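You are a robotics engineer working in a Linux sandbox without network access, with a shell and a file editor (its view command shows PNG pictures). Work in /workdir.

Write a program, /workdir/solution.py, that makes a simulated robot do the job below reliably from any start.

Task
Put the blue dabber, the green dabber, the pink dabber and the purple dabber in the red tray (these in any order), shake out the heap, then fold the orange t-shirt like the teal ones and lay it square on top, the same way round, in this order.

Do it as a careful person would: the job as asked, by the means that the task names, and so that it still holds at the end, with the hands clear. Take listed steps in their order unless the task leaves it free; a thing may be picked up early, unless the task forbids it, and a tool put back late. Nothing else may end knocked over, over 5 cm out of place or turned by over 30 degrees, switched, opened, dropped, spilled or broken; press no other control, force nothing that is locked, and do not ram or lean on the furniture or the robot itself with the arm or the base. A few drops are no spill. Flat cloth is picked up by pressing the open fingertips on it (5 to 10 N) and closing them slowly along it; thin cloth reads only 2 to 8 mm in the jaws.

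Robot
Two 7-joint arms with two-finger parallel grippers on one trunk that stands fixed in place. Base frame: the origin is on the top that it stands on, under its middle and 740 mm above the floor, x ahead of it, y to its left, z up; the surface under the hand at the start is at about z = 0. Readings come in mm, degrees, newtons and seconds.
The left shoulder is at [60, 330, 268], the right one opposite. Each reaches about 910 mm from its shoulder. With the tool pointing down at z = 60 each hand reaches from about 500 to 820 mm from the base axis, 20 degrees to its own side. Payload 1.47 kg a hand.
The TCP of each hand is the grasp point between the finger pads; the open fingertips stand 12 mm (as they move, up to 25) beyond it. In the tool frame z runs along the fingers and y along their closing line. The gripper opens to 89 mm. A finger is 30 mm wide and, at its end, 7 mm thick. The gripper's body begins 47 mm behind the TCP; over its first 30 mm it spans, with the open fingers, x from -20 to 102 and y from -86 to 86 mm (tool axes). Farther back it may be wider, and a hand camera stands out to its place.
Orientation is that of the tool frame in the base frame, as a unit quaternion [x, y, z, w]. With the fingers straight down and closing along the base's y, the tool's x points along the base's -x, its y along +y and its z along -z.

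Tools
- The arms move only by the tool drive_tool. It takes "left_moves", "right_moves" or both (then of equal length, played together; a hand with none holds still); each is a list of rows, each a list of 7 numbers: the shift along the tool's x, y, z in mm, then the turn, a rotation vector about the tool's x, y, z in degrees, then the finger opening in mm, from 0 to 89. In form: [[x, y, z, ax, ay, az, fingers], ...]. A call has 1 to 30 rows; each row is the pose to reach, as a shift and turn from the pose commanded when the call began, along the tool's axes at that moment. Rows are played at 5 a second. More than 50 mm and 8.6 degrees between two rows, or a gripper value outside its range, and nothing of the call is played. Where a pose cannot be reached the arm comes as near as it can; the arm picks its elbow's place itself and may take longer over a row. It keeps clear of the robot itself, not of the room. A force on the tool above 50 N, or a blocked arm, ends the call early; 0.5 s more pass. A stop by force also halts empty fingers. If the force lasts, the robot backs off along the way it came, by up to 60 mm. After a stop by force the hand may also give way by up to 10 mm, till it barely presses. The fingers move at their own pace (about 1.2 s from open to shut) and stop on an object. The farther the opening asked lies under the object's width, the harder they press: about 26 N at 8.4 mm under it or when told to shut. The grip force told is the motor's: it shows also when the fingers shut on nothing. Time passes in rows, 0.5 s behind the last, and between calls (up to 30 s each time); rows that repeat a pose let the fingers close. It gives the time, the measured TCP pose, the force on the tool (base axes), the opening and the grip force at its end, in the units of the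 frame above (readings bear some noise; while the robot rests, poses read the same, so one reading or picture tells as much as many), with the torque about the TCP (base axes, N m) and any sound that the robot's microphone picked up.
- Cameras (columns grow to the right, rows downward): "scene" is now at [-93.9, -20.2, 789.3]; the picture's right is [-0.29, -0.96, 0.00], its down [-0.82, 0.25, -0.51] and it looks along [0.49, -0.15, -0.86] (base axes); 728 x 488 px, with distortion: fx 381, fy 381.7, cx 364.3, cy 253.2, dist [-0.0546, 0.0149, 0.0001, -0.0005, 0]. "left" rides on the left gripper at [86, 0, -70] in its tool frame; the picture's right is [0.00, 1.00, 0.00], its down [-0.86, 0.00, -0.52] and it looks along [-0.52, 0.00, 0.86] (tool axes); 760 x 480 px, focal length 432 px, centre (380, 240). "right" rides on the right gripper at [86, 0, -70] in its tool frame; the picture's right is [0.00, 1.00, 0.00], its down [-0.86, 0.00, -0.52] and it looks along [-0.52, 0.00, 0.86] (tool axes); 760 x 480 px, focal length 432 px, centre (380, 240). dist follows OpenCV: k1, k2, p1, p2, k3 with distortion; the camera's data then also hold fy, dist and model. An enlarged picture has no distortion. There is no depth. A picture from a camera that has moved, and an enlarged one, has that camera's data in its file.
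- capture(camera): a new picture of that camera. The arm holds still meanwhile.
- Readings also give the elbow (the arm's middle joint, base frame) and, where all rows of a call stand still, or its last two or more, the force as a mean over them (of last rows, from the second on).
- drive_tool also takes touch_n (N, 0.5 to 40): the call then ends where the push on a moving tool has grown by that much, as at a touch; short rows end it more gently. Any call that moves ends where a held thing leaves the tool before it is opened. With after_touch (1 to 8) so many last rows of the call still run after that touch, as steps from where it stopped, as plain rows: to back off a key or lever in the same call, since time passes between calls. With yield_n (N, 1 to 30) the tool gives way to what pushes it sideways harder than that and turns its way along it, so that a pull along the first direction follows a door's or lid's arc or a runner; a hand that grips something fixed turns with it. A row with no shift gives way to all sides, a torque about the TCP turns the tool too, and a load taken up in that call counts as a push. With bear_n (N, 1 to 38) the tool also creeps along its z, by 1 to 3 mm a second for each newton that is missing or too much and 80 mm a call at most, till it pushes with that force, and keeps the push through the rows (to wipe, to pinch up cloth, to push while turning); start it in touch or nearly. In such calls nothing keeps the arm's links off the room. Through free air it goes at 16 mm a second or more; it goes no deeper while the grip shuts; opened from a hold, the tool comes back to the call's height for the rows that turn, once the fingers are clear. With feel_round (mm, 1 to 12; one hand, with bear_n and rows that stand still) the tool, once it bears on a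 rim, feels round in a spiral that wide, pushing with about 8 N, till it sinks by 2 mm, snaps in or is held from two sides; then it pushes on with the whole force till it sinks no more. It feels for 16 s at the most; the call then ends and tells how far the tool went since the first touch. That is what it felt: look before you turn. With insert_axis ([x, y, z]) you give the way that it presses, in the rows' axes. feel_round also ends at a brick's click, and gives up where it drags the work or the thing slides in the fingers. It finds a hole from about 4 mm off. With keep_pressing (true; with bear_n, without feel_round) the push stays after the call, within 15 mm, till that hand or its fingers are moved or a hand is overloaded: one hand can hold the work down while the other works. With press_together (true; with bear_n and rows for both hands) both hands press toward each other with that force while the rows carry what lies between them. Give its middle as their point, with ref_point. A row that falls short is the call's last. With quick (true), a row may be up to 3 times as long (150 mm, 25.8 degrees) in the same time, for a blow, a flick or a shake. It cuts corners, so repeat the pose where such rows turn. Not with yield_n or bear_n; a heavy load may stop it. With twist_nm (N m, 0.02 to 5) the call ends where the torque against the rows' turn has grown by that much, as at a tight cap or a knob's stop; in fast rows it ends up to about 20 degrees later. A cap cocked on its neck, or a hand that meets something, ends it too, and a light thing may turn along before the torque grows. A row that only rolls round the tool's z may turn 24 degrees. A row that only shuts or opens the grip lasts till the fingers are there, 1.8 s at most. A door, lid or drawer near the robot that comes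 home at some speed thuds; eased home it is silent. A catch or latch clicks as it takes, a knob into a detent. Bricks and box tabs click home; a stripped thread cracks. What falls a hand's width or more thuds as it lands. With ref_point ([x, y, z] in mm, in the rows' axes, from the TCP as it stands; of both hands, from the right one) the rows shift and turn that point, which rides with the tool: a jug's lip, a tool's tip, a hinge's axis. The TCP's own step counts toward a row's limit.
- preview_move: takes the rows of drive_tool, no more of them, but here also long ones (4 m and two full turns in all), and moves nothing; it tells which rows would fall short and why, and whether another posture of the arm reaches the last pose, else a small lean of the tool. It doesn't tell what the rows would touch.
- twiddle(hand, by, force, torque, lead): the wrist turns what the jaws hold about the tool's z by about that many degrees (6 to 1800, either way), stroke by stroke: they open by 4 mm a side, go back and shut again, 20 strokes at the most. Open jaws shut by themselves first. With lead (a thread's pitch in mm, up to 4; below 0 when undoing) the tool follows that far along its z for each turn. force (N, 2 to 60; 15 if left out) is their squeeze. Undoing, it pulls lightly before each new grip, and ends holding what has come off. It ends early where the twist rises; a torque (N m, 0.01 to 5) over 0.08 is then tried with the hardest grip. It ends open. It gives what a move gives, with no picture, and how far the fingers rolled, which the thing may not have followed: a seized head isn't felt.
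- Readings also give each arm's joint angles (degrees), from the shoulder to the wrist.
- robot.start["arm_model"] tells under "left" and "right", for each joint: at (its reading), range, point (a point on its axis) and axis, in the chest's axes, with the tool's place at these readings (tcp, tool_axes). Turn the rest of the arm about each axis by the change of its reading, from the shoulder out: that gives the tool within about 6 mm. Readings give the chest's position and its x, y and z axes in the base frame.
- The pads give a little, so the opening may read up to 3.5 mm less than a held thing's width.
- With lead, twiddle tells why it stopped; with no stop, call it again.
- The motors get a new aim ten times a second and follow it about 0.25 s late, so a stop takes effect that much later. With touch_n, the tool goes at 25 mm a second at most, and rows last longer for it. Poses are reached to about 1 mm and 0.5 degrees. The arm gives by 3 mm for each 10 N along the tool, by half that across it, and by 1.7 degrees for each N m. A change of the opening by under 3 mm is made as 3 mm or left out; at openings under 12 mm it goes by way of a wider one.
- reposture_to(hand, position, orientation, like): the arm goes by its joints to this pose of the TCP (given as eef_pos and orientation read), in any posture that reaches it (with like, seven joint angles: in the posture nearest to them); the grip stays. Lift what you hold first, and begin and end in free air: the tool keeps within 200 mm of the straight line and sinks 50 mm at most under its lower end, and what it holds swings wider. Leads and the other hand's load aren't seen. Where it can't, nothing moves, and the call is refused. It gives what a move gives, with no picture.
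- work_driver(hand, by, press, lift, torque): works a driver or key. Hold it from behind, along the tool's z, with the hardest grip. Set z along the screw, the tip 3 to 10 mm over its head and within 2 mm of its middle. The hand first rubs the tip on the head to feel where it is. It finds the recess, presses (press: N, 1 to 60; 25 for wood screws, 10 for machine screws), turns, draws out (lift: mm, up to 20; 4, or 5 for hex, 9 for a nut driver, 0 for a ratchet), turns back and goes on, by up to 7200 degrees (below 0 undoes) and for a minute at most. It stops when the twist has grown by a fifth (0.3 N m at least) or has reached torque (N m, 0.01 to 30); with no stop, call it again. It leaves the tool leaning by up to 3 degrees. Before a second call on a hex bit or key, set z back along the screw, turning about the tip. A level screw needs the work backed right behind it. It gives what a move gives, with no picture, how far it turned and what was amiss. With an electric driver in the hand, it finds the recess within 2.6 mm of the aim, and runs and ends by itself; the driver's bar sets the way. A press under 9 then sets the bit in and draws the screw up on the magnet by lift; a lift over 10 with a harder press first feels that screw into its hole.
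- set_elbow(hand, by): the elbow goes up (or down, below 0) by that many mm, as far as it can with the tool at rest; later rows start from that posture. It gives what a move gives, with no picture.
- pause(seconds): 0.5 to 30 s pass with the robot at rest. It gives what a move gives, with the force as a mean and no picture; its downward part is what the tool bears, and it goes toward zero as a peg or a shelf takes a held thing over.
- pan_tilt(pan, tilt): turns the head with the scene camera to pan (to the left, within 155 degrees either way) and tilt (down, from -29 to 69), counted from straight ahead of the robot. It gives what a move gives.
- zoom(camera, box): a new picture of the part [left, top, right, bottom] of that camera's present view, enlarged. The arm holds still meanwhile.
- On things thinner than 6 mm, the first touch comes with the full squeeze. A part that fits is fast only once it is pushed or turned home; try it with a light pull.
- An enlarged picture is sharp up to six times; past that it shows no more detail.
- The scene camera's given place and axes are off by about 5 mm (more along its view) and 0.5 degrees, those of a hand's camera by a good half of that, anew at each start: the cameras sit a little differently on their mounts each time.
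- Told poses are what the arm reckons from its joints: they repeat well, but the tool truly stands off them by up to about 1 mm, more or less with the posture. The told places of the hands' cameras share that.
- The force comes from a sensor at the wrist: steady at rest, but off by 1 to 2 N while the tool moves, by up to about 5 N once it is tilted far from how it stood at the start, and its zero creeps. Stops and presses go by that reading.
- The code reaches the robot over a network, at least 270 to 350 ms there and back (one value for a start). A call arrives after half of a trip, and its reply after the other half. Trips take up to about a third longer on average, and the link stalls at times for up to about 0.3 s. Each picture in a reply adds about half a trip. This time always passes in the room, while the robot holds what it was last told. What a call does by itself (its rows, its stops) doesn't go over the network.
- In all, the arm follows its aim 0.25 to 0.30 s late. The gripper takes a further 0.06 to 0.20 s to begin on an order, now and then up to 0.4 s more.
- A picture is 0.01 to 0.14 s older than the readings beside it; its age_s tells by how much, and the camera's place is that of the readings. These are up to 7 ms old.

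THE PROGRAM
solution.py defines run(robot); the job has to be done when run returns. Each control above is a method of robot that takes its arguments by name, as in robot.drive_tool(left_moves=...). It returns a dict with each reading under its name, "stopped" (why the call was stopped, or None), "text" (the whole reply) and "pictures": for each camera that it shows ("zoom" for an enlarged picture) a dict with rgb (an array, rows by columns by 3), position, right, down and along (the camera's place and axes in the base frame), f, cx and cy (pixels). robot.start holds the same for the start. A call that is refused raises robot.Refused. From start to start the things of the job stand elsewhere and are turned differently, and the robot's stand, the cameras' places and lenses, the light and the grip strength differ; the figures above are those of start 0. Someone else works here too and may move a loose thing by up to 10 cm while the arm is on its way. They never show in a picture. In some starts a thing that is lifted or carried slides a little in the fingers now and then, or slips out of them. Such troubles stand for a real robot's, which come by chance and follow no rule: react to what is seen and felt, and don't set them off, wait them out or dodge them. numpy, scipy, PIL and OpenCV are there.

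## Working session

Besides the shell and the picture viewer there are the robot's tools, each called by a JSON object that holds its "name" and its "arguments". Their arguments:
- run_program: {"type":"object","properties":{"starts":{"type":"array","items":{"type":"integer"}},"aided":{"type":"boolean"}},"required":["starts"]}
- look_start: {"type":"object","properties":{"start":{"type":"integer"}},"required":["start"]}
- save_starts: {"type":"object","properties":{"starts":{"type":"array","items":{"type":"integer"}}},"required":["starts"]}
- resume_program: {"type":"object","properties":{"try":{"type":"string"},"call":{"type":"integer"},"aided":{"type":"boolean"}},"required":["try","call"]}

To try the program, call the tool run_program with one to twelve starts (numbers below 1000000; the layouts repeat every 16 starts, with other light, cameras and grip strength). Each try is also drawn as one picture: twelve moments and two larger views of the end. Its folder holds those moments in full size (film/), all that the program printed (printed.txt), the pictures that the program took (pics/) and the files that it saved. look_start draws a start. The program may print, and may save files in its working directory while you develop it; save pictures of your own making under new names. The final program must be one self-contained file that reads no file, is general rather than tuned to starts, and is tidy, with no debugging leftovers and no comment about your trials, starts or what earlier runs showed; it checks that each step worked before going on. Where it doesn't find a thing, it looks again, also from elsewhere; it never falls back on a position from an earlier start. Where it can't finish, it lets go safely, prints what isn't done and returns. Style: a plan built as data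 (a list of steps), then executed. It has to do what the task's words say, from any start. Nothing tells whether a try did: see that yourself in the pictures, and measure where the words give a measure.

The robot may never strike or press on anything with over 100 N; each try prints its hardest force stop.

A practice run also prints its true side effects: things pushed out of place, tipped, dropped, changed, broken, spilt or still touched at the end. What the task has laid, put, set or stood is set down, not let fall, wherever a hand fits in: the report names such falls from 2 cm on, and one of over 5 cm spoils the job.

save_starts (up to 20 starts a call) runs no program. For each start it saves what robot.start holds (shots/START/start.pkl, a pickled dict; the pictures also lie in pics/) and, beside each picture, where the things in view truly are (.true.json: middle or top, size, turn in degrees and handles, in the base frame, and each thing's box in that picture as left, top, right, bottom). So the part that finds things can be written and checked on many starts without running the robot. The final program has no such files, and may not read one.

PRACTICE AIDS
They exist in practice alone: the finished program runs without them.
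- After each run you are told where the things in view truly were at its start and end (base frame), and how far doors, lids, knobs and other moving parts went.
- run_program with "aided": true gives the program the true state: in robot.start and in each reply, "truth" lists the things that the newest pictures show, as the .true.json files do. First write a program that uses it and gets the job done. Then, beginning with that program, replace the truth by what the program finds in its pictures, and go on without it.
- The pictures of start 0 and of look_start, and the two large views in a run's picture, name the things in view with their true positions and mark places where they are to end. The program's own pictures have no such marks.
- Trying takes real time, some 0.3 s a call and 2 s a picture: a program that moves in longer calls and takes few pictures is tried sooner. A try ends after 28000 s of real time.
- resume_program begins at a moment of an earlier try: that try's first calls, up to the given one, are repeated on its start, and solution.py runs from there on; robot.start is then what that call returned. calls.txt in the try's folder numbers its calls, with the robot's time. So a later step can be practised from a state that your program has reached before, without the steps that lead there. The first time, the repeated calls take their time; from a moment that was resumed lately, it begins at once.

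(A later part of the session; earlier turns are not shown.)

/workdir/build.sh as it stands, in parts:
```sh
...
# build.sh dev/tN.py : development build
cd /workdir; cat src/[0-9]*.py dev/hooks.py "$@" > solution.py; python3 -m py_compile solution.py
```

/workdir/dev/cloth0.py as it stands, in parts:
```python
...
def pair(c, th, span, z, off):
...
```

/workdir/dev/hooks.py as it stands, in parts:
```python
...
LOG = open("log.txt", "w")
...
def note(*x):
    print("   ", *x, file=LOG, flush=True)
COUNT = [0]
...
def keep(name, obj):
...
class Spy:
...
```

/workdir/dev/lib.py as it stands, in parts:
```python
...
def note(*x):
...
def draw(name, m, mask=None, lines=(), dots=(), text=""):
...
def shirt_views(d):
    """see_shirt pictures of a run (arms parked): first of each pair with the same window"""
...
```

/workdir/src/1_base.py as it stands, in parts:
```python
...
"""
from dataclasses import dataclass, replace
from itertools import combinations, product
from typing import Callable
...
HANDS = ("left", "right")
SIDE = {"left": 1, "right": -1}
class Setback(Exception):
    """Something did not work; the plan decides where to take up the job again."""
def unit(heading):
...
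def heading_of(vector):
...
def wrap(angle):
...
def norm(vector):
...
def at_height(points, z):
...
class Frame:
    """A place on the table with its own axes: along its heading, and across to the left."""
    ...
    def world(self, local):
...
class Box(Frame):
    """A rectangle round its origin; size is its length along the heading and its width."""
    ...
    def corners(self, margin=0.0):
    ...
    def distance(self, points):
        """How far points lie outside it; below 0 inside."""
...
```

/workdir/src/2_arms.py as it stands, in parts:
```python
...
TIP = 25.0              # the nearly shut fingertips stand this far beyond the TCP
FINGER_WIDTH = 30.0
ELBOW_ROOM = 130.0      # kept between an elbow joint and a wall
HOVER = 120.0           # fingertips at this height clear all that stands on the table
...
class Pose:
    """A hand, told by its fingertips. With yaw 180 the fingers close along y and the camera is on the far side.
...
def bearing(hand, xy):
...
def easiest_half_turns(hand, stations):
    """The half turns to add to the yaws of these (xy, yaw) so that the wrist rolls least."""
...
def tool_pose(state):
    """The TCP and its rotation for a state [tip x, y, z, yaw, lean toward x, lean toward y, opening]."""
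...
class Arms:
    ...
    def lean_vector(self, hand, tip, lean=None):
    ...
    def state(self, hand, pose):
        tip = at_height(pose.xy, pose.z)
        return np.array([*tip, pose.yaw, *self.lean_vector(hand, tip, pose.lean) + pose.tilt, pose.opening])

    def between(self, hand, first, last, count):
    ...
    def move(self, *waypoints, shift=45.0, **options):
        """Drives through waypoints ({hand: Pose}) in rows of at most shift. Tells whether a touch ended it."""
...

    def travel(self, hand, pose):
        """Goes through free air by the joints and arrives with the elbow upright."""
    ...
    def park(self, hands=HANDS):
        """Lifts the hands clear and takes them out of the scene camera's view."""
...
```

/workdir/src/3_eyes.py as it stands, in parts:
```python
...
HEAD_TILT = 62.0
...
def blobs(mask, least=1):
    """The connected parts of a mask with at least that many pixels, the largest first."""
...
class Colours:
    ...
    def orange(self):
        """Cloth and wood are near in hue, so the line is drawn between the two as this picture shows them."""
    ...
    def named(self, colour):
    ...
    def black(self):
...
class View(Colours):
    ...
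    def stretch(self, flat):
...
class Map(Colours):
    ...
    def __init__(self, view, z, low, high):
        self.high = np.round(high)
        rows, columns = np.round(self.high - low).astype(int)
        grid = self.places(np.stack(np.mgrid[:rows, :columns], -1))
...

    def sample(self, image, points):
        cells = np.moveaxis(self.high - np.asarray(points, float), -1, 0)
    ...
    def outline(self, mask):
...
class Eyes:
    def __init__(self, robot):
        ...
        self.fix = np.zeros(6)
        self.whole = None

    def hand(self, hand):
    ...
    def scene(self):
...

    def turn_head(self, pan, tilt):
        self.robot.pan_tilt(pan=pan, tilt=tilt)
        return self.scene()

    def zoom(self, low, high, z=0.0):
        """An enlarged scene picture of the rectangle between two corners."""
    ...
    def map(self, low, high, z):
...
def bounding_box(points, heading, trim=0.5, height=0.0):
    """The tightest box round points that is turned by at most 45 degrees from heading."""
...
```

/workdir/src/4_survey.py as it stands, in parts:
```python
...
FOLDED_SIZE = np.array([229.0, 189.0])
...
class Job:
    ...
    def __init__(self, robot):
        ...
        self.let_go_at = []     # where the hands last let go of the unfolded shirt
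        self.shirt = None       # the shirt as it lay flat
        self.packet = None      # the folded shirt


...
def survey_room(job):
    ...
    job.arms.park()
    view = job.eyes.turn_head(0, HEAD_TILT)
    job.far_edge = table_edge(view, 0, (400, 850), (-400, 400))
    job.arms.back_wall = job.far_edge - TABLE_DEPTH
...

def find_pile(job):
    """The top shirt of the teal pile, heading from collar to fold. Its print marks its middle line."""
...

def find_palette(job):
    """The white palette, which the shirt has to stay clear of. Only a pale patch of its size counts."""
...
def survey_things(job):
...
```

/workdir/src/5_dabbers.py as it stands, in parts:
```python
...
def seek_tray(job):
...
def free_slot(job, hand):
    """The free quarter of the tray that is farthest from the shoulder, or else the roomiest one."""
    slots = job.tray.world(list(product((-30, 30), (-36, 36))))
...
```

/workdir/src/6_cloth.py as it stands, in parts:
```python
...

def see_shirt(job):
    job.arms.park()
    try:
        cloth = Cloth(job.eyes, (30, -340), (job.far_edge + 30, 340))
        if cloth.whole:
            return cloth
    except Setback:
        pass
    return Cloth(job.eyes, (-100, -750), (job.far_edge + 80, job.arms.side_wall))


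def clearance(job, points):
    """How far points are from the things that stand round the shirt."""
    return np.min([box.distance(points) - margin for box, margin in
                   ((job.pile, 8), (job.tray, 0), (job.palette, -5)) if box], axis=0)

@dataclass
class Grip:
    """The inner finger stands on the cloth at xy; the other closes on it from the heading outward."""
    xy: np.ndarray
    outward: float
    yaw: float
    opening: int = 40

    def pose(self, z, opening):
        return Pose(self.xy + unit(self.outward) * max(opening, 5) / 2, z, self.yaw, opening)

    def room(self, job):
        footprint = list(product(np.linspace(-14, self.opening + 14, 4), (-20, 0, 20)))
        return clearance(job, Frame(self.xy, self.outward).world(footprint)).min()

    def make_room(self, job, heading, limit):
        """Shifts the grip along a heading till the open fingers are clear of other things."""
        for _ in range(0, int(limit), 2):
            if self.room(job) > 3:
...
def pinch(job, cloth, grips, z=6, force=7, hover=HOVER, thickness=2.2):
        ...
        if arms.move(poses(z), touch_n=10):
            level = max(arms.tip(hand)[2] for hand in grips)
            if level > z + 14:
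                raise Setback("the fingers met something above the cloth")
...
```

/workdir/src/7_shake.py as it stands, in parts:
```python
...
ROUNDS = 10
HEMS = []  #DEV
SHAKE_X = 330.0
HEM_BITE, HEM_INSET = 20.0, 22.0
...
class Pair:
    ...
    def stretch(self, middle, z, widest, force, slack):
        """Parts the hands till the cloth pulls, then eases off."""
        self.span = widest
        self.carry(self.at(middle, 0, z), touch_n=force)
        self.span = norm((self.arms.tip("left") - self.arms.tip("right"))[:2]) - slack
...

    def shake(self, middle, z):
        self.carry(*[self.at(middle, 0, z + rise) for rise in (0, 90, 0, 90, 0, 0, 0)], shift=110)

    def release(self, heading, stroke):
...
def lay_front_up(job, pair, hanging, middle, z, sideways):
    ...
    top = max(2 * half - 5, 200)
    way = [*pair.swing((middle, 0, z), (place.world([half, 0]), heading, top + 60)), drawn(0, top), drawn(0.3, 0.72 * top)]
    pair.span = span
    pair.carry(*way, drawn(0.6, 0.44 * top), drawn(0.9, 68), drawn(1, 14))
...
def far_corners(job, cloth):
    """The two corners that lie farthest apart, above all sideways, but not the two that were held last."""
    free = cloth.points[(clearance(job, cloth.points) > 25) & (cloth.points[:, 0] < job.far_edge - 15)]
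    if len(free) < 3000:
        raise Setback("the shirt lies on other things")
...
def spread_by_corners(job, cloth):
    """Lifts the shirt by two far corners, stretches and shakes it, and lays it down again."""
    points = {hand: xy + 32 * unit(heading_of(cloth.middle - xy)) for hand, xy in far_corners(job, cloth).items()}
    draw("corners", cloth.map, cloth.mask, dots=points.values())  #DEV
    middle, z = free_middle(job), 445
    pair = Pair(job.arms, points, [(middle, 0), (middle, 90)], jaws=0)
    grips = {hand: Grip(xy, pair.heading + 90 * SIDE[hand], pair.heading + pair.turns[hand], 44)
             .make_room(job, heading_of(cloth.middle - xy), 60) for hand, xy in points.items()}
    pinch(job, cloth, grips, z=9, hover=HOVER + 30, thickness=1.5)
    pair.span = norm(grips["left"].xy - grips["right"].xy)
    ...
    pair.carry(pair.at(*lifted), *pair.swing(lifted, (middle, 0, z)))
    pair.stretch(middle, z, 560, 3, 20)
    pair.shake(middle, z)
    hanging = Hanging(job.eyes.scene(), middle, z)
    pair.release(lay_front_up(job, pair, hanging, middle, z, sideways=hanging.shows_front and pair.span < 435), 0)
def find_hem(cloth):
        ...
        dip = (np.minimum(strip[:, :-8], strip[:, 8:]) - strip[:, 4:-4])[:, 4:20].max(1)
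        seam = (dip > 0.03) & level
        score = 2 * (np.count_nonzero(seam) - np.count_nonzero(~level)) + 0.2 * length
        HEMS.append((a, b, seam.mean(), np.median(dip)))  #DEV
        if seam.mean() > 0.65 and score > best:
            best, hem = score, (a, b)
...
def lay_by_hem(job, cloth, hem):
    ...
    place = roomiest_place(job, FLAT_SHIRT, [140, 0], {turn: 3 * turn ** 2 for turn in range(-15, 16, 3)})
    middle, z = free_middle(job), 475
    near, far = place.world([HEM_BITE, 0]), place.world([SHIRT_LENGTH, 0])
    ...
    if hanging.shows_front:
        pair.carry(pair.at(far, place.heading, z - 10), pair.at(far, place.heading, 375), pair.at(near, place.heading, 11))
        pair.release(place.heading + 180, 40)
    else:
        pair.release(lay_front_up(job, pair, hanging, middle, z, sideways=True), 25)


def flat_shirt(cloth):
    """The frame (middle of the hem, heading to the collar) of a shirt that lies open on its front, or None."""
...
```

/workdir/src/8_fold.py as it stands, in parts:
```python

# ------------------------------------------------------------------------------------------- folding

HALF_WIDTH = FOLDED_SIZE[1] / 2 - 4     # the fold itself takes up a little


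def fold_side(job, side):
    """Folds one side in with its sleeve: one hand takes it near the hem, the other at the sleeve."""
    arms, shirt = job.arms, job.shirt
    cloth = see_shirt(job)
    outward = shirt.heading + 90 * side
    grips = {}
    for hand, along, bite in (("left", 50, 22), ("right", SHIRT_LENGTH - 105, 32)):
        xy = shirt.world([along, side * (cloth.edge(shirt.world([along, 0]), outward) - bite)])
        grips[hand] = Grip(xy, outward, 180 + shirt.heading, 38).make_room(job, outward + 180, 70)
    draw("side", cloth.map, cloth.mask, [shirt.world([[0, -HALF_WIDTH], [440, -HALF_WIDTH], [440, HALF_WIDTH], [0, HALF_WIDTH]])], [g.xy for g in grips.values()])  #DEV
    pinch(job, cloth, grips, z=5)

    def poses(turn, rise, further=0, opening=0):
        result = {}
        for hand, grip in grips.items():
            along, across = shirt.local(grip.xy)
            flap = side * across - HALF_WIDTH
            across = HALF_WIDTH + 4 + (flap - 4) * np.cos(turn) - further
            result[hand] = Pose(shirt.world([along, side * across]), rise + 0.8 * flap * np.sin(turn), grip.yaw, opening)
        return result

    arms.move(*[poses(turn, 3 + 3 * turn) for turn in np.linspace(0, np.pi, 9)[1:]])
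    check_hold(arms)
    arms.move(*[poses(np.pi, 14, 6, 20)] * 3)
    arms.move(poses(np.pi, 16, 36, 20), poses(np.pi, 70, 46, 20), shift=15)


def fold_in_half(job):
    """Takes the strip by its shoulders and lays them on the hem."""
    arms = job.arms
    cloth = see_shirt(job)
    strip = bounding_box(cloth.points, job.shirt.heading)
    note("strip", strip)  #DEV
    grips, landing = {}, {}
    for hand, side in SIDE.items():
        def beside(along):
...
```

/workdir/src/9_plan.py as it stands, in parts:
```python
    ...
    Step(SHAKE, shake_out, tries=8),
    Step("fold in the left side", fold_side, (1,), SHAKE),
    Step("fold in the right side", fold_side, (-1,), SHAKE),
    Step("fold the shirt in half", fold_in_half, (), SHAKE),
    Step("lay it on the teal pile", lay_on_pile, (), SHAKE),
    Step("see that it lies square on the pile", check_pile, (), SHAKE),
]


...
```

View /workdir/pics/s.png

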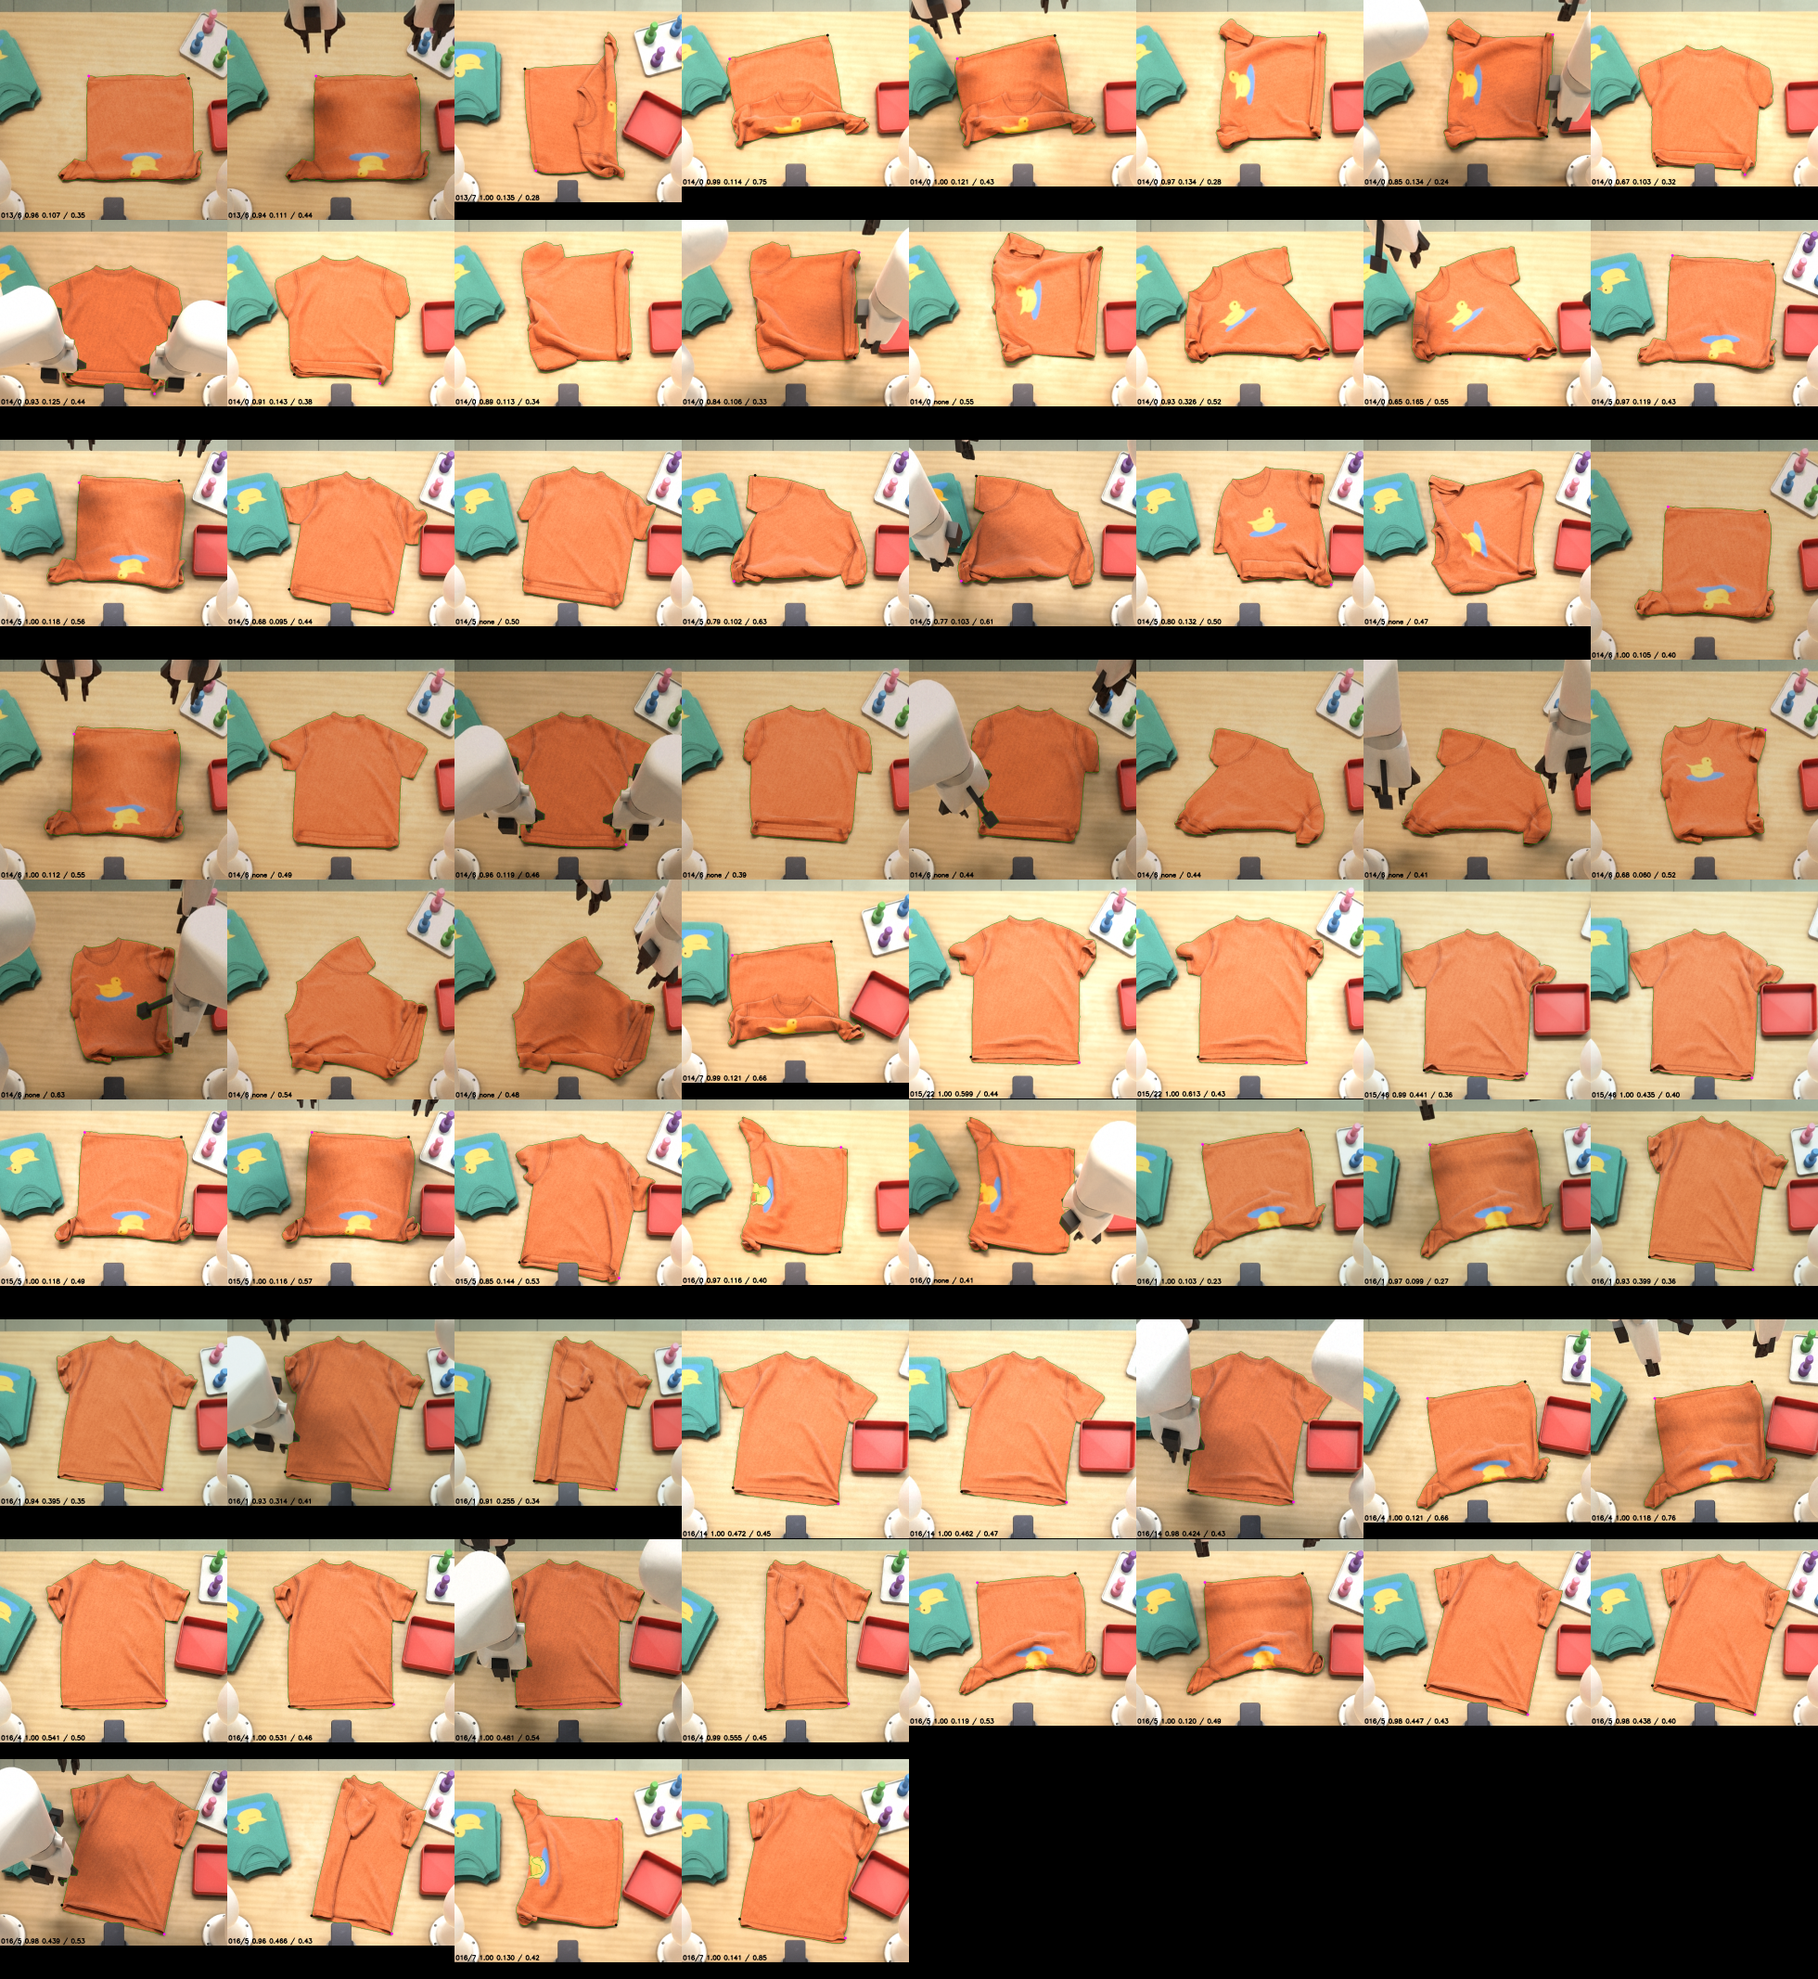

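```bash
cd /workdir && python3 - <<'E'
def sub(p, *pairs):
    s=open(p).read()
    for a,b in pairs:
        assert s.count(a)==1,(p,a,s.count(a))
        s=s.replace(a,b)
    open(p,'w').write(s)
def cut(p,a,b,new):
    s=open(p).read(); i=s.index(a); j=s.index(b,i) if b else len(s)
    open(p,'w').write(s[:i]+new+s[j:])
open('dev/ed.py','w').write('''def sub(p, *pairs):
    s=open(p).read()
    for a,b in pairs:
        assert s.count(a)==1,(p,a,s.count(a))
        s=s.replace(a,b)
    open(p,'w').write(s)
def cut(p,a,b,new):
    s=open(p).read(); i=s.index(a); j=s.index(b,i) if b else len(s)
    open(p,'w').write(s[:i]+new+s[j:])
''')
sub('src/2_arms.py',
('''        tip = at_height(pose.xy, pose.z)
        return np.array([*tip, pose.yaw, *self.lean_vector(hand, tip, pose.lean) + pose.tilt, pose.opening])
''','''        """The state for a pose, raised if a corner of the leaning fingers would touch the table."""
        tip = at_height(pose.xy, pose.z)
        state = np.array([*tip, pose.yaw, *self.lean_vector(hand, tip, pose.lean) + pose.tilt, pose.opening])
        droop = np.abs(tool_pose(state)[1].as_matrix()[2, :2]) @ [FINGER_WIDTH / 2, pose.opening / 2 + FINGER_THICKNESS]
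        state[2] = max(pose.z, droop + 2)
        return state
'''),
("FINGER_WIDTH = 30.0","FINGER_WIDTH, FINGER_THICKNESS = 30.0, 7.0"),
('''    def travel(self''','''    def raise_elbows(self):
        """An elbow that has drifted aside in a swing would drift on toward the walls."""
        for hand in HANDS:
            if abs(self.reading[hand + "_joint angles"][2]) > 18:
                self.reading = self.robot.set_elbow(hand=hand, by=200)

    def travel(self'''))
sub('src/3_eyes.py',
('''        self.whole = None
''','''        self.pan = self.whole = None
'''),
('''    def turn_head(self, pan, tilt):
        self.robot.pan_tilt(pan=pan, tilt=tilt)
        return self.scene()
''','''    def face(self, pan):
        if pan != self.pan:
            self.robot.pan_tilt(pan=pan, tilt=HEAD_TILT)
            self.pan = pan
            self.scene()
'''))
sub('src/4_survey.py',
('''    view = job.eyes.turn_head(0, HEAD_TILT)
''','''    job.eyes.face(0)
    view = job.eyes.scene()
'''),
('''    job.arms.park()
    seek_tray(job)
    find_palette''','''    job.arms.park()
    job.eyes.face(0)
    seek_tray(job)
    find_palette'''),
('''        self.shirt = None       # the shirt as it lay flat
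        self.packet = None      # the folded shirt
''','''        self.heading = 0.0      # of the flat shirt, from its hem to its collar
'''))
cut('src/4_survey.py','def find_pile','def find_palette','''def see_pile(job, middle):
    """The top shirt of the teal pile near a place, heading from collar to fold. Its print marks its middle line."""
    top = job.eyes.map(middle - 190, middle + 190, PILE_TOP)
    shirts = blobs(ndimage.binary_fill_holes(top.named("teal")), 20000)
    water = blobs(top.named("blue") & shirts[0], 600) if shirts else None
    if not water:
        return None
    centre, _, heading = cv2.fitEllipse(cv2.convexHull(top.points(water[0]).astype(np.float32)))
    points = top.points(shirts[0])
    if (centre - points.mean(0)) @ unit(heading) < 0:
        heading += 180
    frame = Frame(np.array(centre), wrap(heading))
    local = frame.local(points)
    fold = local[np.abs(local[:, 1]) < 50, 0].max() + FOLD_BULGE
    note("pile", frame.world([fold - FOLDED_SIZE[0] / 2, 0]), frame.heading, fold)  #DEV
    return Box(frame.world([fold - FOLDED_SIZE[0] / 2, 0]), frame.heading, FOLDED_SIZE, PILE_HEIGHT)


def pile_is_covered(job):
    top = job.eyes.map(job.pile.origin - 150, job.pile.origin + 150, PILE_TOP)
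    return np.count_nonzero(job.pile.distance(top.points(top.orange())) < -15) > 1500


def find_pile(job):
    """While the orange shirt lies on the pile, the pile is taken to be where it was seen before."""
    if job.pile and pile_is_covered(job):
        return
    for look in (lambda: job.eyes.zoom((100, -100), (job.far_edge, job.arms.side_wall)), job.eyes.scene,
                 lambda: job.eyes.hand("left")):
        view = look()
        for teal in blobs(view.named("teal"), 1500)[:2]:
            pile = see_pile(job, view.middle(teal, PILE_TOP))
            if pile:
                job.pile = pile
                return
    raise Setback("the teal pile is nowhere to be seen")


''')
cut('src/6_cloth.py','def see_shirt','def clearance','''def see_shirt(job):
    """Looks at the middle of the table, then at all of it, then to either side."""
    job.arms.park()
    middle, table = ((30, -340), (job.far_edge + 30, 340)), ((-100, -750), (job.far_edge + 80, job.arms.side_wall))
    for pan, window in ((0, middle), (0, table), (-40, table), (40, table)):
        job.eyes.face(pan)
        with suppress(Setback):
            cloth = Cloth(job.eyes, *window)
            if cloth.whole or window is table:
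                return cloth
    raise Setback("the orange t-shirt is nowhere to be seen")


''')
sub('src/1_base.py',("from dataclasses","from contextlib import suppress\nfrom dataclasses"))
cut('src/6_cloth.py','@dataclass\nclass Grip','    def room','''@dataclass
class Grip:
    """The inner finger stands on the cloth at xy; the other closes on it from the heading outward.

    Heights count from the floor that the cloth lies on. dip tips the outer finger down.
    """
    xy: np.ndarray
    outward: float
    yaw: float
    opening: int = 40
    floor: float = 0.0
    dip: float = 0.0

    def pose(self, z, opening):
        outward = unit(self.outward)
        return Pose(self.xy + outward * max(opening, 5) / 2, self.floor + z, self.yaw, opening, tilt=-self.dip * outward)

''')
sub('src/6_cloth.py',
('''            level = max(arms.tip(hand)[2] for hand in grips)
''','''            level = max(arms.tip(hand)[2] - grip.floor for hand, grip in grips.items())
'''))
sub('src/7_shake.py',
("seam = (dip > 0.03) & level","seam = (dip > 0.05) & level"),
("HEMS = []  #DEV\n",""),("        HEMS.append((a, b, seam.mean(), np.median(dip)))  #DEV\n",""),
('''        self.span = widest
''','''        self.arms.raise_elbows()
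        self.span = widest
'''),
('''    def shake(self, middle, z):
        self.carry(*[self.at(middle, 0, z + rise) for rise in (0, 90, 0, 90, 0, 0, 0)], shift=110)
''','''    def shake(self, middle, z, rise):
        self.carry(*[self.at(middle, 0, z + rise * up) for up in (0, 1, 0, 1, 0, 0, 0)], shift=110)
'''),
('''    way = [*pair.swing((middle, 0, z), (place.world([half, 0]), heading, top + 60)), drawn(0, top), drawn(0.3, 0.72 * top)]
''','''    pair.carry(*pair.swing((middle, 0, z), (place.world([half, 0]), heading, top + 80)))
    job.arms.raise_elbows()
    way = [drawn(0, top), drawn(0.3, 0.72 * top)]
'''),
('''    free = cloth.points[(clearance(job, cloth.points) > 25) & (cloth.points[:, 0] < job.far_edge - 15)]
''','''    on_table = (clearance(job, cloth.points) > 25) & (cloth.points[:, 0] < job.far_edge - 15)
    raised = cloth.map.raised(cloth.points, PILE_HEIGHT + 10)
    free = np.vstack([cloth.points[on_table & (job.pile.distance(raised) > 45)], raised[job.pile.distance(raised) < -10]])
'''),
('''    points = {hand: xy + 32 * unit(heading_of(cloth.middle - xy)) for hand, xy in far_corners(job, cloth).items()}
''','''    corners = far_corners(job, cloth)
    points = {hand: xy + 32 * unit(heading_of(cloth.middle - xy)) for hand, xy in corners.items()}
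'''),
('''    grips = {hand: Grip(xy, pair.heading + 90 * SIDE[hand], pair.heading + pair.turns[hand], 44)
             .make_room(job, heading_of(cloth.middle - xy), 60) for hand, xy in points.items()}
''','''    grips = {hand: Grip(xy, pair.heading + 90 * SIDE[hand], pair.heading + pair.turns[hand], 44) for hand, xy in points.items()}
    for hand, grip in grips.items():
        if job.pile.distance(corners[hand]) < 0:
            inside = job.pile.size / 2 - 25
            grip.xy, grip.floor = job.pile.world(np.clip(job.pile.local(grip.xy), -inside, inside)), PILE_HEIGHT
        else:
            grip.make_room(job, heading_of(cloth.middle - grip.xy), 60)
'''),
('''    pair.stretch(middle, z, 560, 3, 20)
    pair.shake(middle, z)''','''    pair.stretch(middle, z, 560, 3, 20)
    pair.shake(middle, z, 90)'''),
('''    pair.shake(middle, z)
''','''    pair.shake(middle, z, 55)
'''),
("middle, z = free_middle(job), 475","middle, z = free_middle(job), 525"),
("pair.at(far, place.heading, z - 10), ","pair.at(far, place.heading, z - 20), "),
)
sub('src/3_eyes.py',
('''        self.high = np.round(high)
''','''        self.high, self.z, self.eye = np.round(high), z, view.position
'''),
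('''    def sample(self''','''    def raised(self, points, z):
        """Where things that show at these points stand if they are on the level z instead."""
        return self.eye[:2] + (points - self.eye[:2]) * (self.eye[2] - z) / (self.eye[2] - self.z)

    def sample(self'''))
cut('src/7_shake.py','def flat_shirt',None,'''def flat_shirt(cloth, heading, folded=()):
    """The frame (middle of the hem, heading to the collar) of the shirt, if it lies flat on its front.

    folded names the sides (1 left, -1 right) that should be folded in. Gives None if it does not lie like that.
    """
    reach = np.array([(FOLDED_SIZE[1] - 3 if side in folded else SHIRT_WIDTH) / 2 for side in (1, -1)])
    if len(cloth.points) < 0.8 * SHIRT_LENGTH * reach.sum() or cloth.shows_print:
        return None
    frame, stations = Frame(cloth.middle, heading), np.arange(50, 400 if len(folded) == 2 else 240, 20)
    for _ in range(3):
        hem = [cloth.edge(frame.world([60, across]), frame.heading + 180) for across in reach * [0.65, -0.65]]
        frame = Frame(frame.world([60 - np.mean(hem), 0]), frame.heading)
        left, right = (ndimage.median_filter([cloth.edge(frame.world([along, 0]), frame.heading + turn, 2)
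                                              for along in stations], 5) for turn in (90, -90))
        slope, offset = np.polyfit(stations, (left - reach[0] - right + reach[1]) / 2, 1)
        frame = Frame(frame.world([0, offset]), frame.heading + np.degrees(np.arctan(slope)))
    shoulders = [(across, drop) for across, drop in ((-105, 32), (-55, 6), (0, 14), (55, 6), (105, 32))
                 if -reach[1] < across < reach[0]]
    top = [100 + cloth.edge(frame.world([100, across]), frame.heading) - SHIRT_LENGTH + drop for across, drop in shoulders]
    beyond = [np.percentile(side * frame.local(cloth.points)[:, 1], 99.9) - FOLDED_SIZE[1] / 2 for side in folded]
    note("flat?", frame.origin, round(frame.heading, 1), "hem", round(hem[0] - hem[1]), "widths", (left + right)[::3], "top", np.array(top), "beyond", np.array(beyond))  #DEV
    is_flat = (np.abs(left + right - reach.sum()).max() < (20 if folded else 28) and abs(hem[0] - hem[1]) < 22
               and np.abs(top).max() < 24 and max(beyond, default=0) < 15 and abs(frame.heading) < 25)
    return frame if is_flat else None


def shake_out(job):
    """Shakes the shirt out, whatever its state, till it lies open and flat on its front."""
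    for _ in range(ROUNDS):
        survey_things(job)
        cloth = see_shirt(job)
        if flat_shirt(cloth, job.heading):
            return
        if _ == ROUNDS - 1: draw("last", cloth.map, cloth.mask); break  #DEV
        hem = find_hem(cloth) if len(cloth.points) > 55000 else None
        if hem and clearance(job, hem).min() > -10:
            lay_by_hem(job, cloth, hem)
        else:
            spread_by_corners(job, cloth)
    raise Setback("the shirt does not come to lie flat")
''')
sub('src/7_shake.py',('''        pair.release(place.heading + 180, 40)
''','''        pair.release(place.heading + 180, 40)
        job.heading = place.heading
'''))
open('src/8_fold.py','w').write('''

# ------------------------------------------------------------------------------------------- folding

HALF_WIDTH = FOLDED_SIZE[1] / 2 - 4     # the fold itself takes up a little
SLEEVE_ROOT, SLEEVE_END = np.array([350.0, 125.0]), np.array([308.0, 228.0])
PACKET_BITE, PACKET_DIP, PACKET_SKEW = 52.0, 10.0, 25.0
CARRY_Z = 250.0


def see_flat_shirt(job, folded=()):
    cloth = see_shirt(job)
    shirt = flat_shirt(cloth, job.heading, folded)
    if not shirt:
        draw("bad", cloth.map, cloth.mask)  #DEV
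        raise Setback("the shirt does not lie straight and flat")
    job.heading = shirt.heading
    return cloth, shirt


def smooth_sleeves(job):
    """Strokes both sleeves outward, just above the cloth, which unrolls a cuff that has fallen back."""
    arms = job.arms
    cloth, shirt = see_flat_shirt(job)
    ways = {}
    for hand, side in SIDE.items():
        line = shirt.world(np.linspace(SLEEVE_ROOT, SLEEVE_END, 28) * [1, side])
        heading = heading_of(line[-1] - line[0])
        free = list(takewhile(lambda xy: Grip(xy, heading, 0, 0).room(job) > -3, line))
        yaw = heading + 90 + easiest_half_turns(hand, [(line[0], heading + 90)])
        if free:
            ways[hand] = [Pose(xy, z, yaw) for xy, z in ((free[0], HOVER), (free[0], 35), (free[0], 6), (free[-1], 6), (free[-1], HOVER))]
            arms.travel(hand, ways[hand][0])
    draw("smooth", cloth.map, cloth.mask, dots=[p.xy for w in ways.values() for p in w])  #DEV
    if ways and not cloth.has_moved(job.eyes):
        above, near, root, end, away = (dict(zip(ways, poses)) for poses in zip(*ways.values()))
        arms.move(above, near)
        if not arms.move(root, touch_n=6):
            arms.move(end, shift=12)
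        arms.move({hand: arms.pose(hand, z=HOVER) for hand in away})


def fold_side(job, side, folded):
    """Folds one side in with its sleeve: one hand takes it near the hem, the other at the sleeve."""
    arms = job.arms
    cloth, shirt = see_flat_shirt(job, folded)
    outward = shirt.heading + 90 * side
    grips, edges = {}, {}
    for hand, along, bite in (("left", 50, 22), ("right", SHIRT_LENGTH - 108, 30)):
        edges[hand] = shirt.world([along, side * cloth.edge(shirt.world([along, 0]), outward)])
        grips[hand] = Grip(edges[hand] - bite * unit(outward), outward, 180 + shirt.heading, 36).make_room(job, outward + 180, 70)
    draw("side", cloth.map, cloth.mask, [shirt.world([[0, -HALF_WIDTH], [440, -HALF_WIDTH], [440, HALF_WIDTH], [0, HALF_WIDTH]])], [g.xy for g in grips.values()])  #DEV
    pinch(job, cloth, grips, z=5)

    def poses(turn, rise, stroke=None):
        """The flap turned over by an angle; or the open fingers, a share of the way along the edge that they held."""
        result = {}
        for hand, grip in grips.items():
            along, across = shirt.local(grip.xy)
            flap = side * across - HALF_WIDTH
            further, opening = (0, 0) if stroke is None else (6 + stroke * (8 + 1.2 * norm(grip.xy - edges[hand])), 20)
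            across = HALF_WIDTH + 4 + (flap - 4) * np.cos(turn) - further
            result[hand] = Pose(shirt.world([along, side * across]), rise + 0.8 * flap * np.sin(turn), grip.yaw, opening)
        return result

    arms.move(*[poses(turn, 3 + 3 * turn) for turn in np.linspace(0, np.pi, 9)[1:]])
    check_hold(arms)
    arms.move(*[poses(np.pi, 13, 0)] * 3)
    arms.move(poses(np.pi, 15, 1), poses(np.pi, 70, 1.2), shift=15)


def fold_in_half(job):
    """Takes the strip by its shoulders and lays them on the hem."""
    arms = job.arms
    cloth, strip = see_flat_shirt(job, (1, -1))
    grips, landing = {}, {}
    for hand, side in SIDE.items():
        upper, lower = (strip.world([SHIRT_LENGTH / 2, side * (cloth.edge(strip.world([along, 0]), strip.heading + 90 * side) - 24)])
                        for along in (SHIRT_LENGTH - 60, 50))
        grips[hand] = Grip(upper + (cloth.edge(upper, strip.heading) - 26) * unit(strip.heading),
                           strip.heading, strip.heading + 180 + 90 * side).make_room(job, strip.heading - 90 * side, 20)
        landing[hand] = lower - (cloth.edge(lower, strip.heading + 180) - 24) * unit(strip.heading)
    draw("half", cloth.map, cloth.mask, [], [g.xy for g in grips.values()] + list(landing.values()))  #DEV
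    aimed = {hand: grip.xy for hand, grip in grips.items()}
    pinch(job, cloth, grips, z=6)
    shifts = {hand: landing[hand] + aimed[hand] - 2 * grip.xy for hand, grip in grips.items()}

    def poses(share, z, opening=0, further=0):
        return {hand: Pose(grip.xy + share * shifts[hand] - further * unit(strip.heading), z,
                           grip.yaw - 30 * share * SIDE[hand], opening) for hand, grip in grips.items()}

    arms.move(*[poses((1 - np.cos(t)) / 2, 3 + 18 * t / np.pi + 140 * np.sin(t)) for t in np.linspace(0, np.pi, 15)[1:]])
    check_hold(arms)
    arms.move(*[poses(1, 21, 24, 6)] * 3)
    arms.move(poses(1, 20, 24, 42), poses(1, 80, 24, 42), shift=15)


def see_packet(job, near, heading, z):
    """The folded shirt and its box, if it is square and of the pile's size, with the print on top at the fold."""
    cloth = Cloth(job.eyes, near - 200, near + 200, z)
    packet = bounding_box(cloth.points, heading, 0.2)
    water = packet.local(cloth.map.points(cloth.map.named("blue") & cloth.mask)).mean(0) if cloth.shows_print else (0, 0)
    filled = cv2.contourArea(cv2.convexHull(cloth.outline.astype(np.float32))) / packet.size.prod()
    note("packet", packet.origin, round(packet.heading, 1), packet.size, "water", water, "filled", round(filled, 3))  #DEV
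    draw("packet", cloth.map, cloth.mask, [packet.corners(), job.pile.corners()])  #DEV
    if np.abs(packet.size - FOLDED_SIZE).max() > 24 or filled < 0.88 or water[0] < 50 or abs(water[1]) > 22:
        raise Setback("the shirt is not folded neatly")
    return cloth, packet


def packet_grips(frame, width, dip=0.0):
    """Grips at the two corners of the packet's collar end; the frame lies between them."""
    return {hand: Grip(frame.world([0, side * (width / 2 - 33)]), frame.heading + 180 - PACKET_SKEW * side,
                       frame.heading + 180 + (90 - PACKET_SKEW) * side, 72, dip=dip) for hand, side in SIDE.items()}


def lift_packet(job):
    """Pinches all layers at the collar end and lifts the packet till it hangs. Gives its box and the grips."""
    arms = job.arms
    for deeper in (0, 8, 16):
        cloth, packet = see_packet(job, see_shirt(job).middle, job.heading, 12)
        bite = PACKET_BITE + deeper
        grips = packet_grips(Frame(packet.world([bite - packet.size[0] / 2, 0]), packet.heading), packet.size[1], PACKET_DIP)
        pinch(job, cloth, grips, z=16, force=9, thickness=4)

        def poses(along, z, opening=0):
            return {hand: replace(grip, xy=grip.xy + along * unit(packet.heading)).pose(z, opening) for hand, grip in grips.items()}

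        arms.move(poses(5, 40), poses(55, 120), poses(55, 120))
        check_hold(arms)
        now = job.eyes.map(*cloth.window)
        beneath = packet.world(list(product(np.arange(20, 40, 2) - packet.size[0] / 2, range(-90, 91, 4))))
        note("left behind", now.sample(now.orange() & ~now.black(), beneath).mean())  #DEV
        draw("lifted", now, now.orange() & ~now.black(), [beneath[[0, 45, -1, -46]]])  #DEV
        if now.sample(now.orange() & ~now.black(), beneath).mean() < 0.2:
            arms.move(poses(135, 185), poses(150, CARRY_Z))
            check_hold(arms)
            return packet, grips
        arms.move(poses(5, 40), poses(0, 16), *[poses(0, 16, opening) for opening in (24, 48, 72, 72, 72)], poses(0, 60, 72))
    raise Setback("the fingers do not get hold of all layers")


def lay_on_pile(job):
    """Carries the hanging packet to the pile's far end and drapes it on the pile from there."""
    arms = job.arms
    survey_things(job)
    packet, grips = lift_packet(job)
    drop = packet.size[0] / 2 - np.mean([packet.local(grip.xy)[0] for grip in grips.values()])

    def poses(place, along, z, opening=0):
        """The hands as they would hold the packet if it lay at that place, shifted along it."""
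        turn = place.heading - packet.heading
        return {hand: Grip(place.world(packet.local(grip.xy) + [along, 0]), grip.outward + turn, grip.yaw + turn).pose(z, opening)
                for hand, grip in grips.items()}

    for _ in range(3):
        pile = job.pile
        way = [poses(Frame(packet.origin + k * (pile.origin - packet.origin), packet.heading + k * (pile.heading - packet.heading)),
                     drop - 10, CARRY_Z) for k in np.linspace(0, 1, 7)]
        arms.move(*way[1:])
        check_hold(arms)
        now = see_pile(job, pile.origin)
        if now and np.abs(now.corners() - pile.corners()).max() < 12:
            break
        arms.move(*way[-2::-1])
        find_pile(job)
    else:
        raise Setback("the pile does not stay in place")
    arms.raise_elbows()
    low = PILE_HEIGHT + 10
    arms.move(*[poses(pile, 2 + (drop - 12) * (1 - np.sin(t)), low + (drop - 28) * np.cos(t)) for t in np.linspace(0, np.pi / 2, 10)])
    arms.move(*[poses(pile, 2, low, opening) for opening in (24, 36, 48, 60, 72, 72)], poses(pile, 2, low + 24, 72), poses(pile, 2, 150, 72))


def check_pile(job):
    job.arms.park()
    pile = job.pile
    _, packet = see_packet(job, pile.origin, pile.heading, PILE_HEIGHT + 10)
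    note("final", pile.local(packet.corners()) - pile.local(pile.corners()))  #DEV
    if np.abs(pile.local(packet.corners()) - pile.local(pile.corners())).max() > 24:
        raise Setback("the shirt does not lie square on the pile")
''')
sub('src/1_base.py',("combinations, product","combinations, product, takewhile"))
sub('src/9_plan.py',('''    Step("fold in the left side", fold_side, (1,), SHAKE),
    Step("fold in the right side", fold_side, (-1,), SHAKE),
''','''    Step("smooth out the sleeves", smooth_sleeves, (), SHAKE),
    Step("fold in the left side", fold_side, (1, ()), SHAKE),
    Step("fold in the right side", fold_side, (-1, (1,)), SHAKE),
'''),
('''check_pile, (), SHAKE),
''','''check_pile, (), SHAKE),
    Step("see that the dabbers are still in the tray", check_dabbers),
'''))
sub('src/5_dabbers.py',("that is farthest from the shoulder","that is nearest to the shoulder"))
sub('dev/hooks.py',('''    print("   ", *x, file=LOG, flush=True)''','''    print("   ", " ".join(" ".join(str(v) for v in x).split()), file=LOG, flush=True)'''))
open('dev/t3.py','w').write('''
ROUNDS = 4
def inspect(job):
    p = job.pile
    for hand, xy, z, yaw, lean in (("right", p.world([-20, -230]), 90, 180 + p.heading + 90, 50),):
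        xy = p.origin - 190 * unit(bearing("right", p.origin))
        job.arms.travel(hand, Pose(xy, 110, 180 + bearing(hand, xy), 0, 55))
        job.arms.move(*[{hand: Pose(xy, 40, 180 + bearing(hand, xy), 88, 70)}] * 5)
        cv2.imwrite("d99_side.png", job.eyes.hand(hand).rgb[:380, 100:660, ::-1])
        job.arms.move({hand: Pose(xy, 150, 180 + bearing(hand, xy), 88, 40)})
def run(robot):
    global PACKET_DIP, PACKET_BITE
    robot = Spy(robot)
    job = Job(robot)
    for s in PLAN[7:]: s.tries = 1
    execute(job, PLAN[:2]); keep("fix", (job.eyes.fix, job.far_edge))
    execute(job, PLAN[2:])
    with suppress(Setback): inspect(job)
''')
E
./build.sh dev/t3.py; cat > /tmp/a.py <<'E'
exec(open('dev/lib.py').read())
for s in (1,4,5,14,7):
    for f,cl in shirt_views(f'016_start{s}'):
        n=len(cl.points)
        if cl.shows_print or n<60000: continue
        fo=() if n>125000 else (1,) if n>90000 else (1,-1)
        print(s,f[-12:],n,fo,bool(flat_shirt(cl,0,fo)))
E
python3 /tmp/a.py | cut -c1-200
```

```text
    flat? [91.8 13.8] -7.6 hem -2 widths [315.6 314.9 314.7 312.2] top [ -4.6 -11.    2.4   6.8  10. ] beyond []
1 081_zoom.png 140562 () True
    flat? [91.9 13.7] -7.6 hem -2 widths [315.6 314.9 314.2 312.2] top [ -5.3 -11.8   2.3   6.7   9.9] beyond []
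1 082_zoom.png 140553 () True
    flat? [92.1 12.1] -7.7 hem -1 widths [315.4 305.2 307.  312. ] top [ -7.1 -12.8   1.9   6.2   9.7] beyond []
1 086_zoom.png 139146 () True
    flat? [90.4 13.6] -7.5 hem 3 widths [248.  247.5 247.8 247.3] top [ -4.2 -10.5   3.4   8. ] beyond [-3.4]
1 104_zoom.png 108717 (1,) True
    flat? [89.1  9.9] -6.7 hem -2 widths [189.1 188.8 188.4 187.4 185.4 183.4] top [-11.8   3.    8.9] beyond [-0.  0.]
1 119_zoom.png 79607 (1, -1) True
    flat? [89.6  9.8] -6.7 hem -2 widths [188.4 188.4 188.1 186.7 184.7 183.1] top [-13.2   2.    7.7] beyond [-0.4 -0.2]
1 123_zoom.png 79212 (1, -1) True
    flat? [130.    2.9] -0.1 hem 2 widths [313.  313.  311.9 310.1] top [ 4.3 -5.9  7.  11.9 11.7] beyond []
4 083_zoom.png 142548 () True
    flat? [130.5   2.9] -0.1 hem 2 widths [313.  313.  311.9 310. ] top [ 3.8 -6.4  6.5 11.4 11.2] beyond []
4 084_zoom.png 142543 () True
    flat? [130.5   3.8] -4.9 hem 19 widths [311.6 285.1 279.1 284. ] top [  1.  -10.3  14.1  -4.5  20.1] beyond []
4 088_zoom.png 134667 () False
    flat? [129.    2.2] -0.1 hem 4 widths [248.  248.  245.  244.1] top [ 5.1 -5.   7.  10.9] beyond [-3.5]
4 100_zoom.png 111299 (1,) True
    flat? [129.    1.1] -0.0 hem 2 widths [184. 186. 185. 182. 179. 174.] top [-7.  7. 10.] beyond [-1.6 -1.4]
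4 116_zoom.png 78393 (1, -1) True
    flat? [129.    0.7] 0.1 hem 2 widths [183.  186.  184.9 182.  179.  174. ] top [-8.1  6.  10.1] beyond [-1.5 -2.4]
4 120_zoom.png 78107 (1, -1) True
    flat? [98.7  4.4] -12.7 hem -2 widths [315.4 315.  313.5 311.3] top [-3.9 -9.3  2.3  8.3  8.5] beyond []
5 082_zoom.png 137808 () True
    flat? [98.6  4.2] -12.7 hem -3 widths [315.1 314.7 313.8 311.4] top [-3.9 -9.1  2.3  9.1  8.6] beyond []
5 083_zoom.png 137813 () True
    flat? [99.  4.] -12.7 hem -2 widths [314.6 311.5 311.6 311.3] top [-5.  -9.5  2.1  7.8  8.3] beyond []
5 087_zoom.png 136958 () True
    flat? [97.   2.6] -12.5 hem 1 widths [246.4 246.5 245.  244.7] top [-3.6 -8.8  2.3  7.7] beyond [-4.2]
5 100_zoom.png 105489 (1,) True
    flat? [96.8  3.2] -12.4 hem 0 widths [179.3 181.3 181.7 181.5 177.2 174.4] top [-11.2   2.6   8. ] beyond [-4.1 -3.2]
5 117_zoom.png 76585 (1, -1) True
    flat? [97.7  3.2] -12.4 hem -1 widths [178.3 180.7 181.4 180.7 176.3 174.4] top [-12.8   1.6   6. ] beyond [-4.4 -3.5]
5 121_zoom.png 76121 (1, -1) True
    flat? [143.4  35.5] -8.0 hem 1 widths [313.5 314.3 314.5 313.7] top [ 1.4 -5.6  2.5  7.8 10.1] beyond []
14 083_zoom.png 146346 () True
    flat? [143.4  35.2] -7.9 hem 1 widths [313.8 314.  314.4 313.7] top [ 2.  -5.8  2.3  7.8 10.2] beyond []
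14 084_zoom.png 146328 () True
    flat? [145.   38.3] -11.0 hem 12 widths [313.6 310.8 294.8 302.8] top [  0.3 -10.5  12.2  -1.6  15.8] beyond []
14 088_zoom.png 138761 () True
    flat? [143.4  38.3] -7.4 hem 0 widths [189.9 189.  186.6 182.8 182.  183.4] top [-6.8 -0.5  5.2] beyond [0.1 0.1]
14 120_zoom.png 79736 (1, -1) True
    flat? [109.8  15. ] -10.1 hem 0 widths [319.1 314.3 310.9 314.8] top [ 5.  -1.3  1.8  3.4  2.2] beyond []
7 077_zoom.png 139594 () True
```

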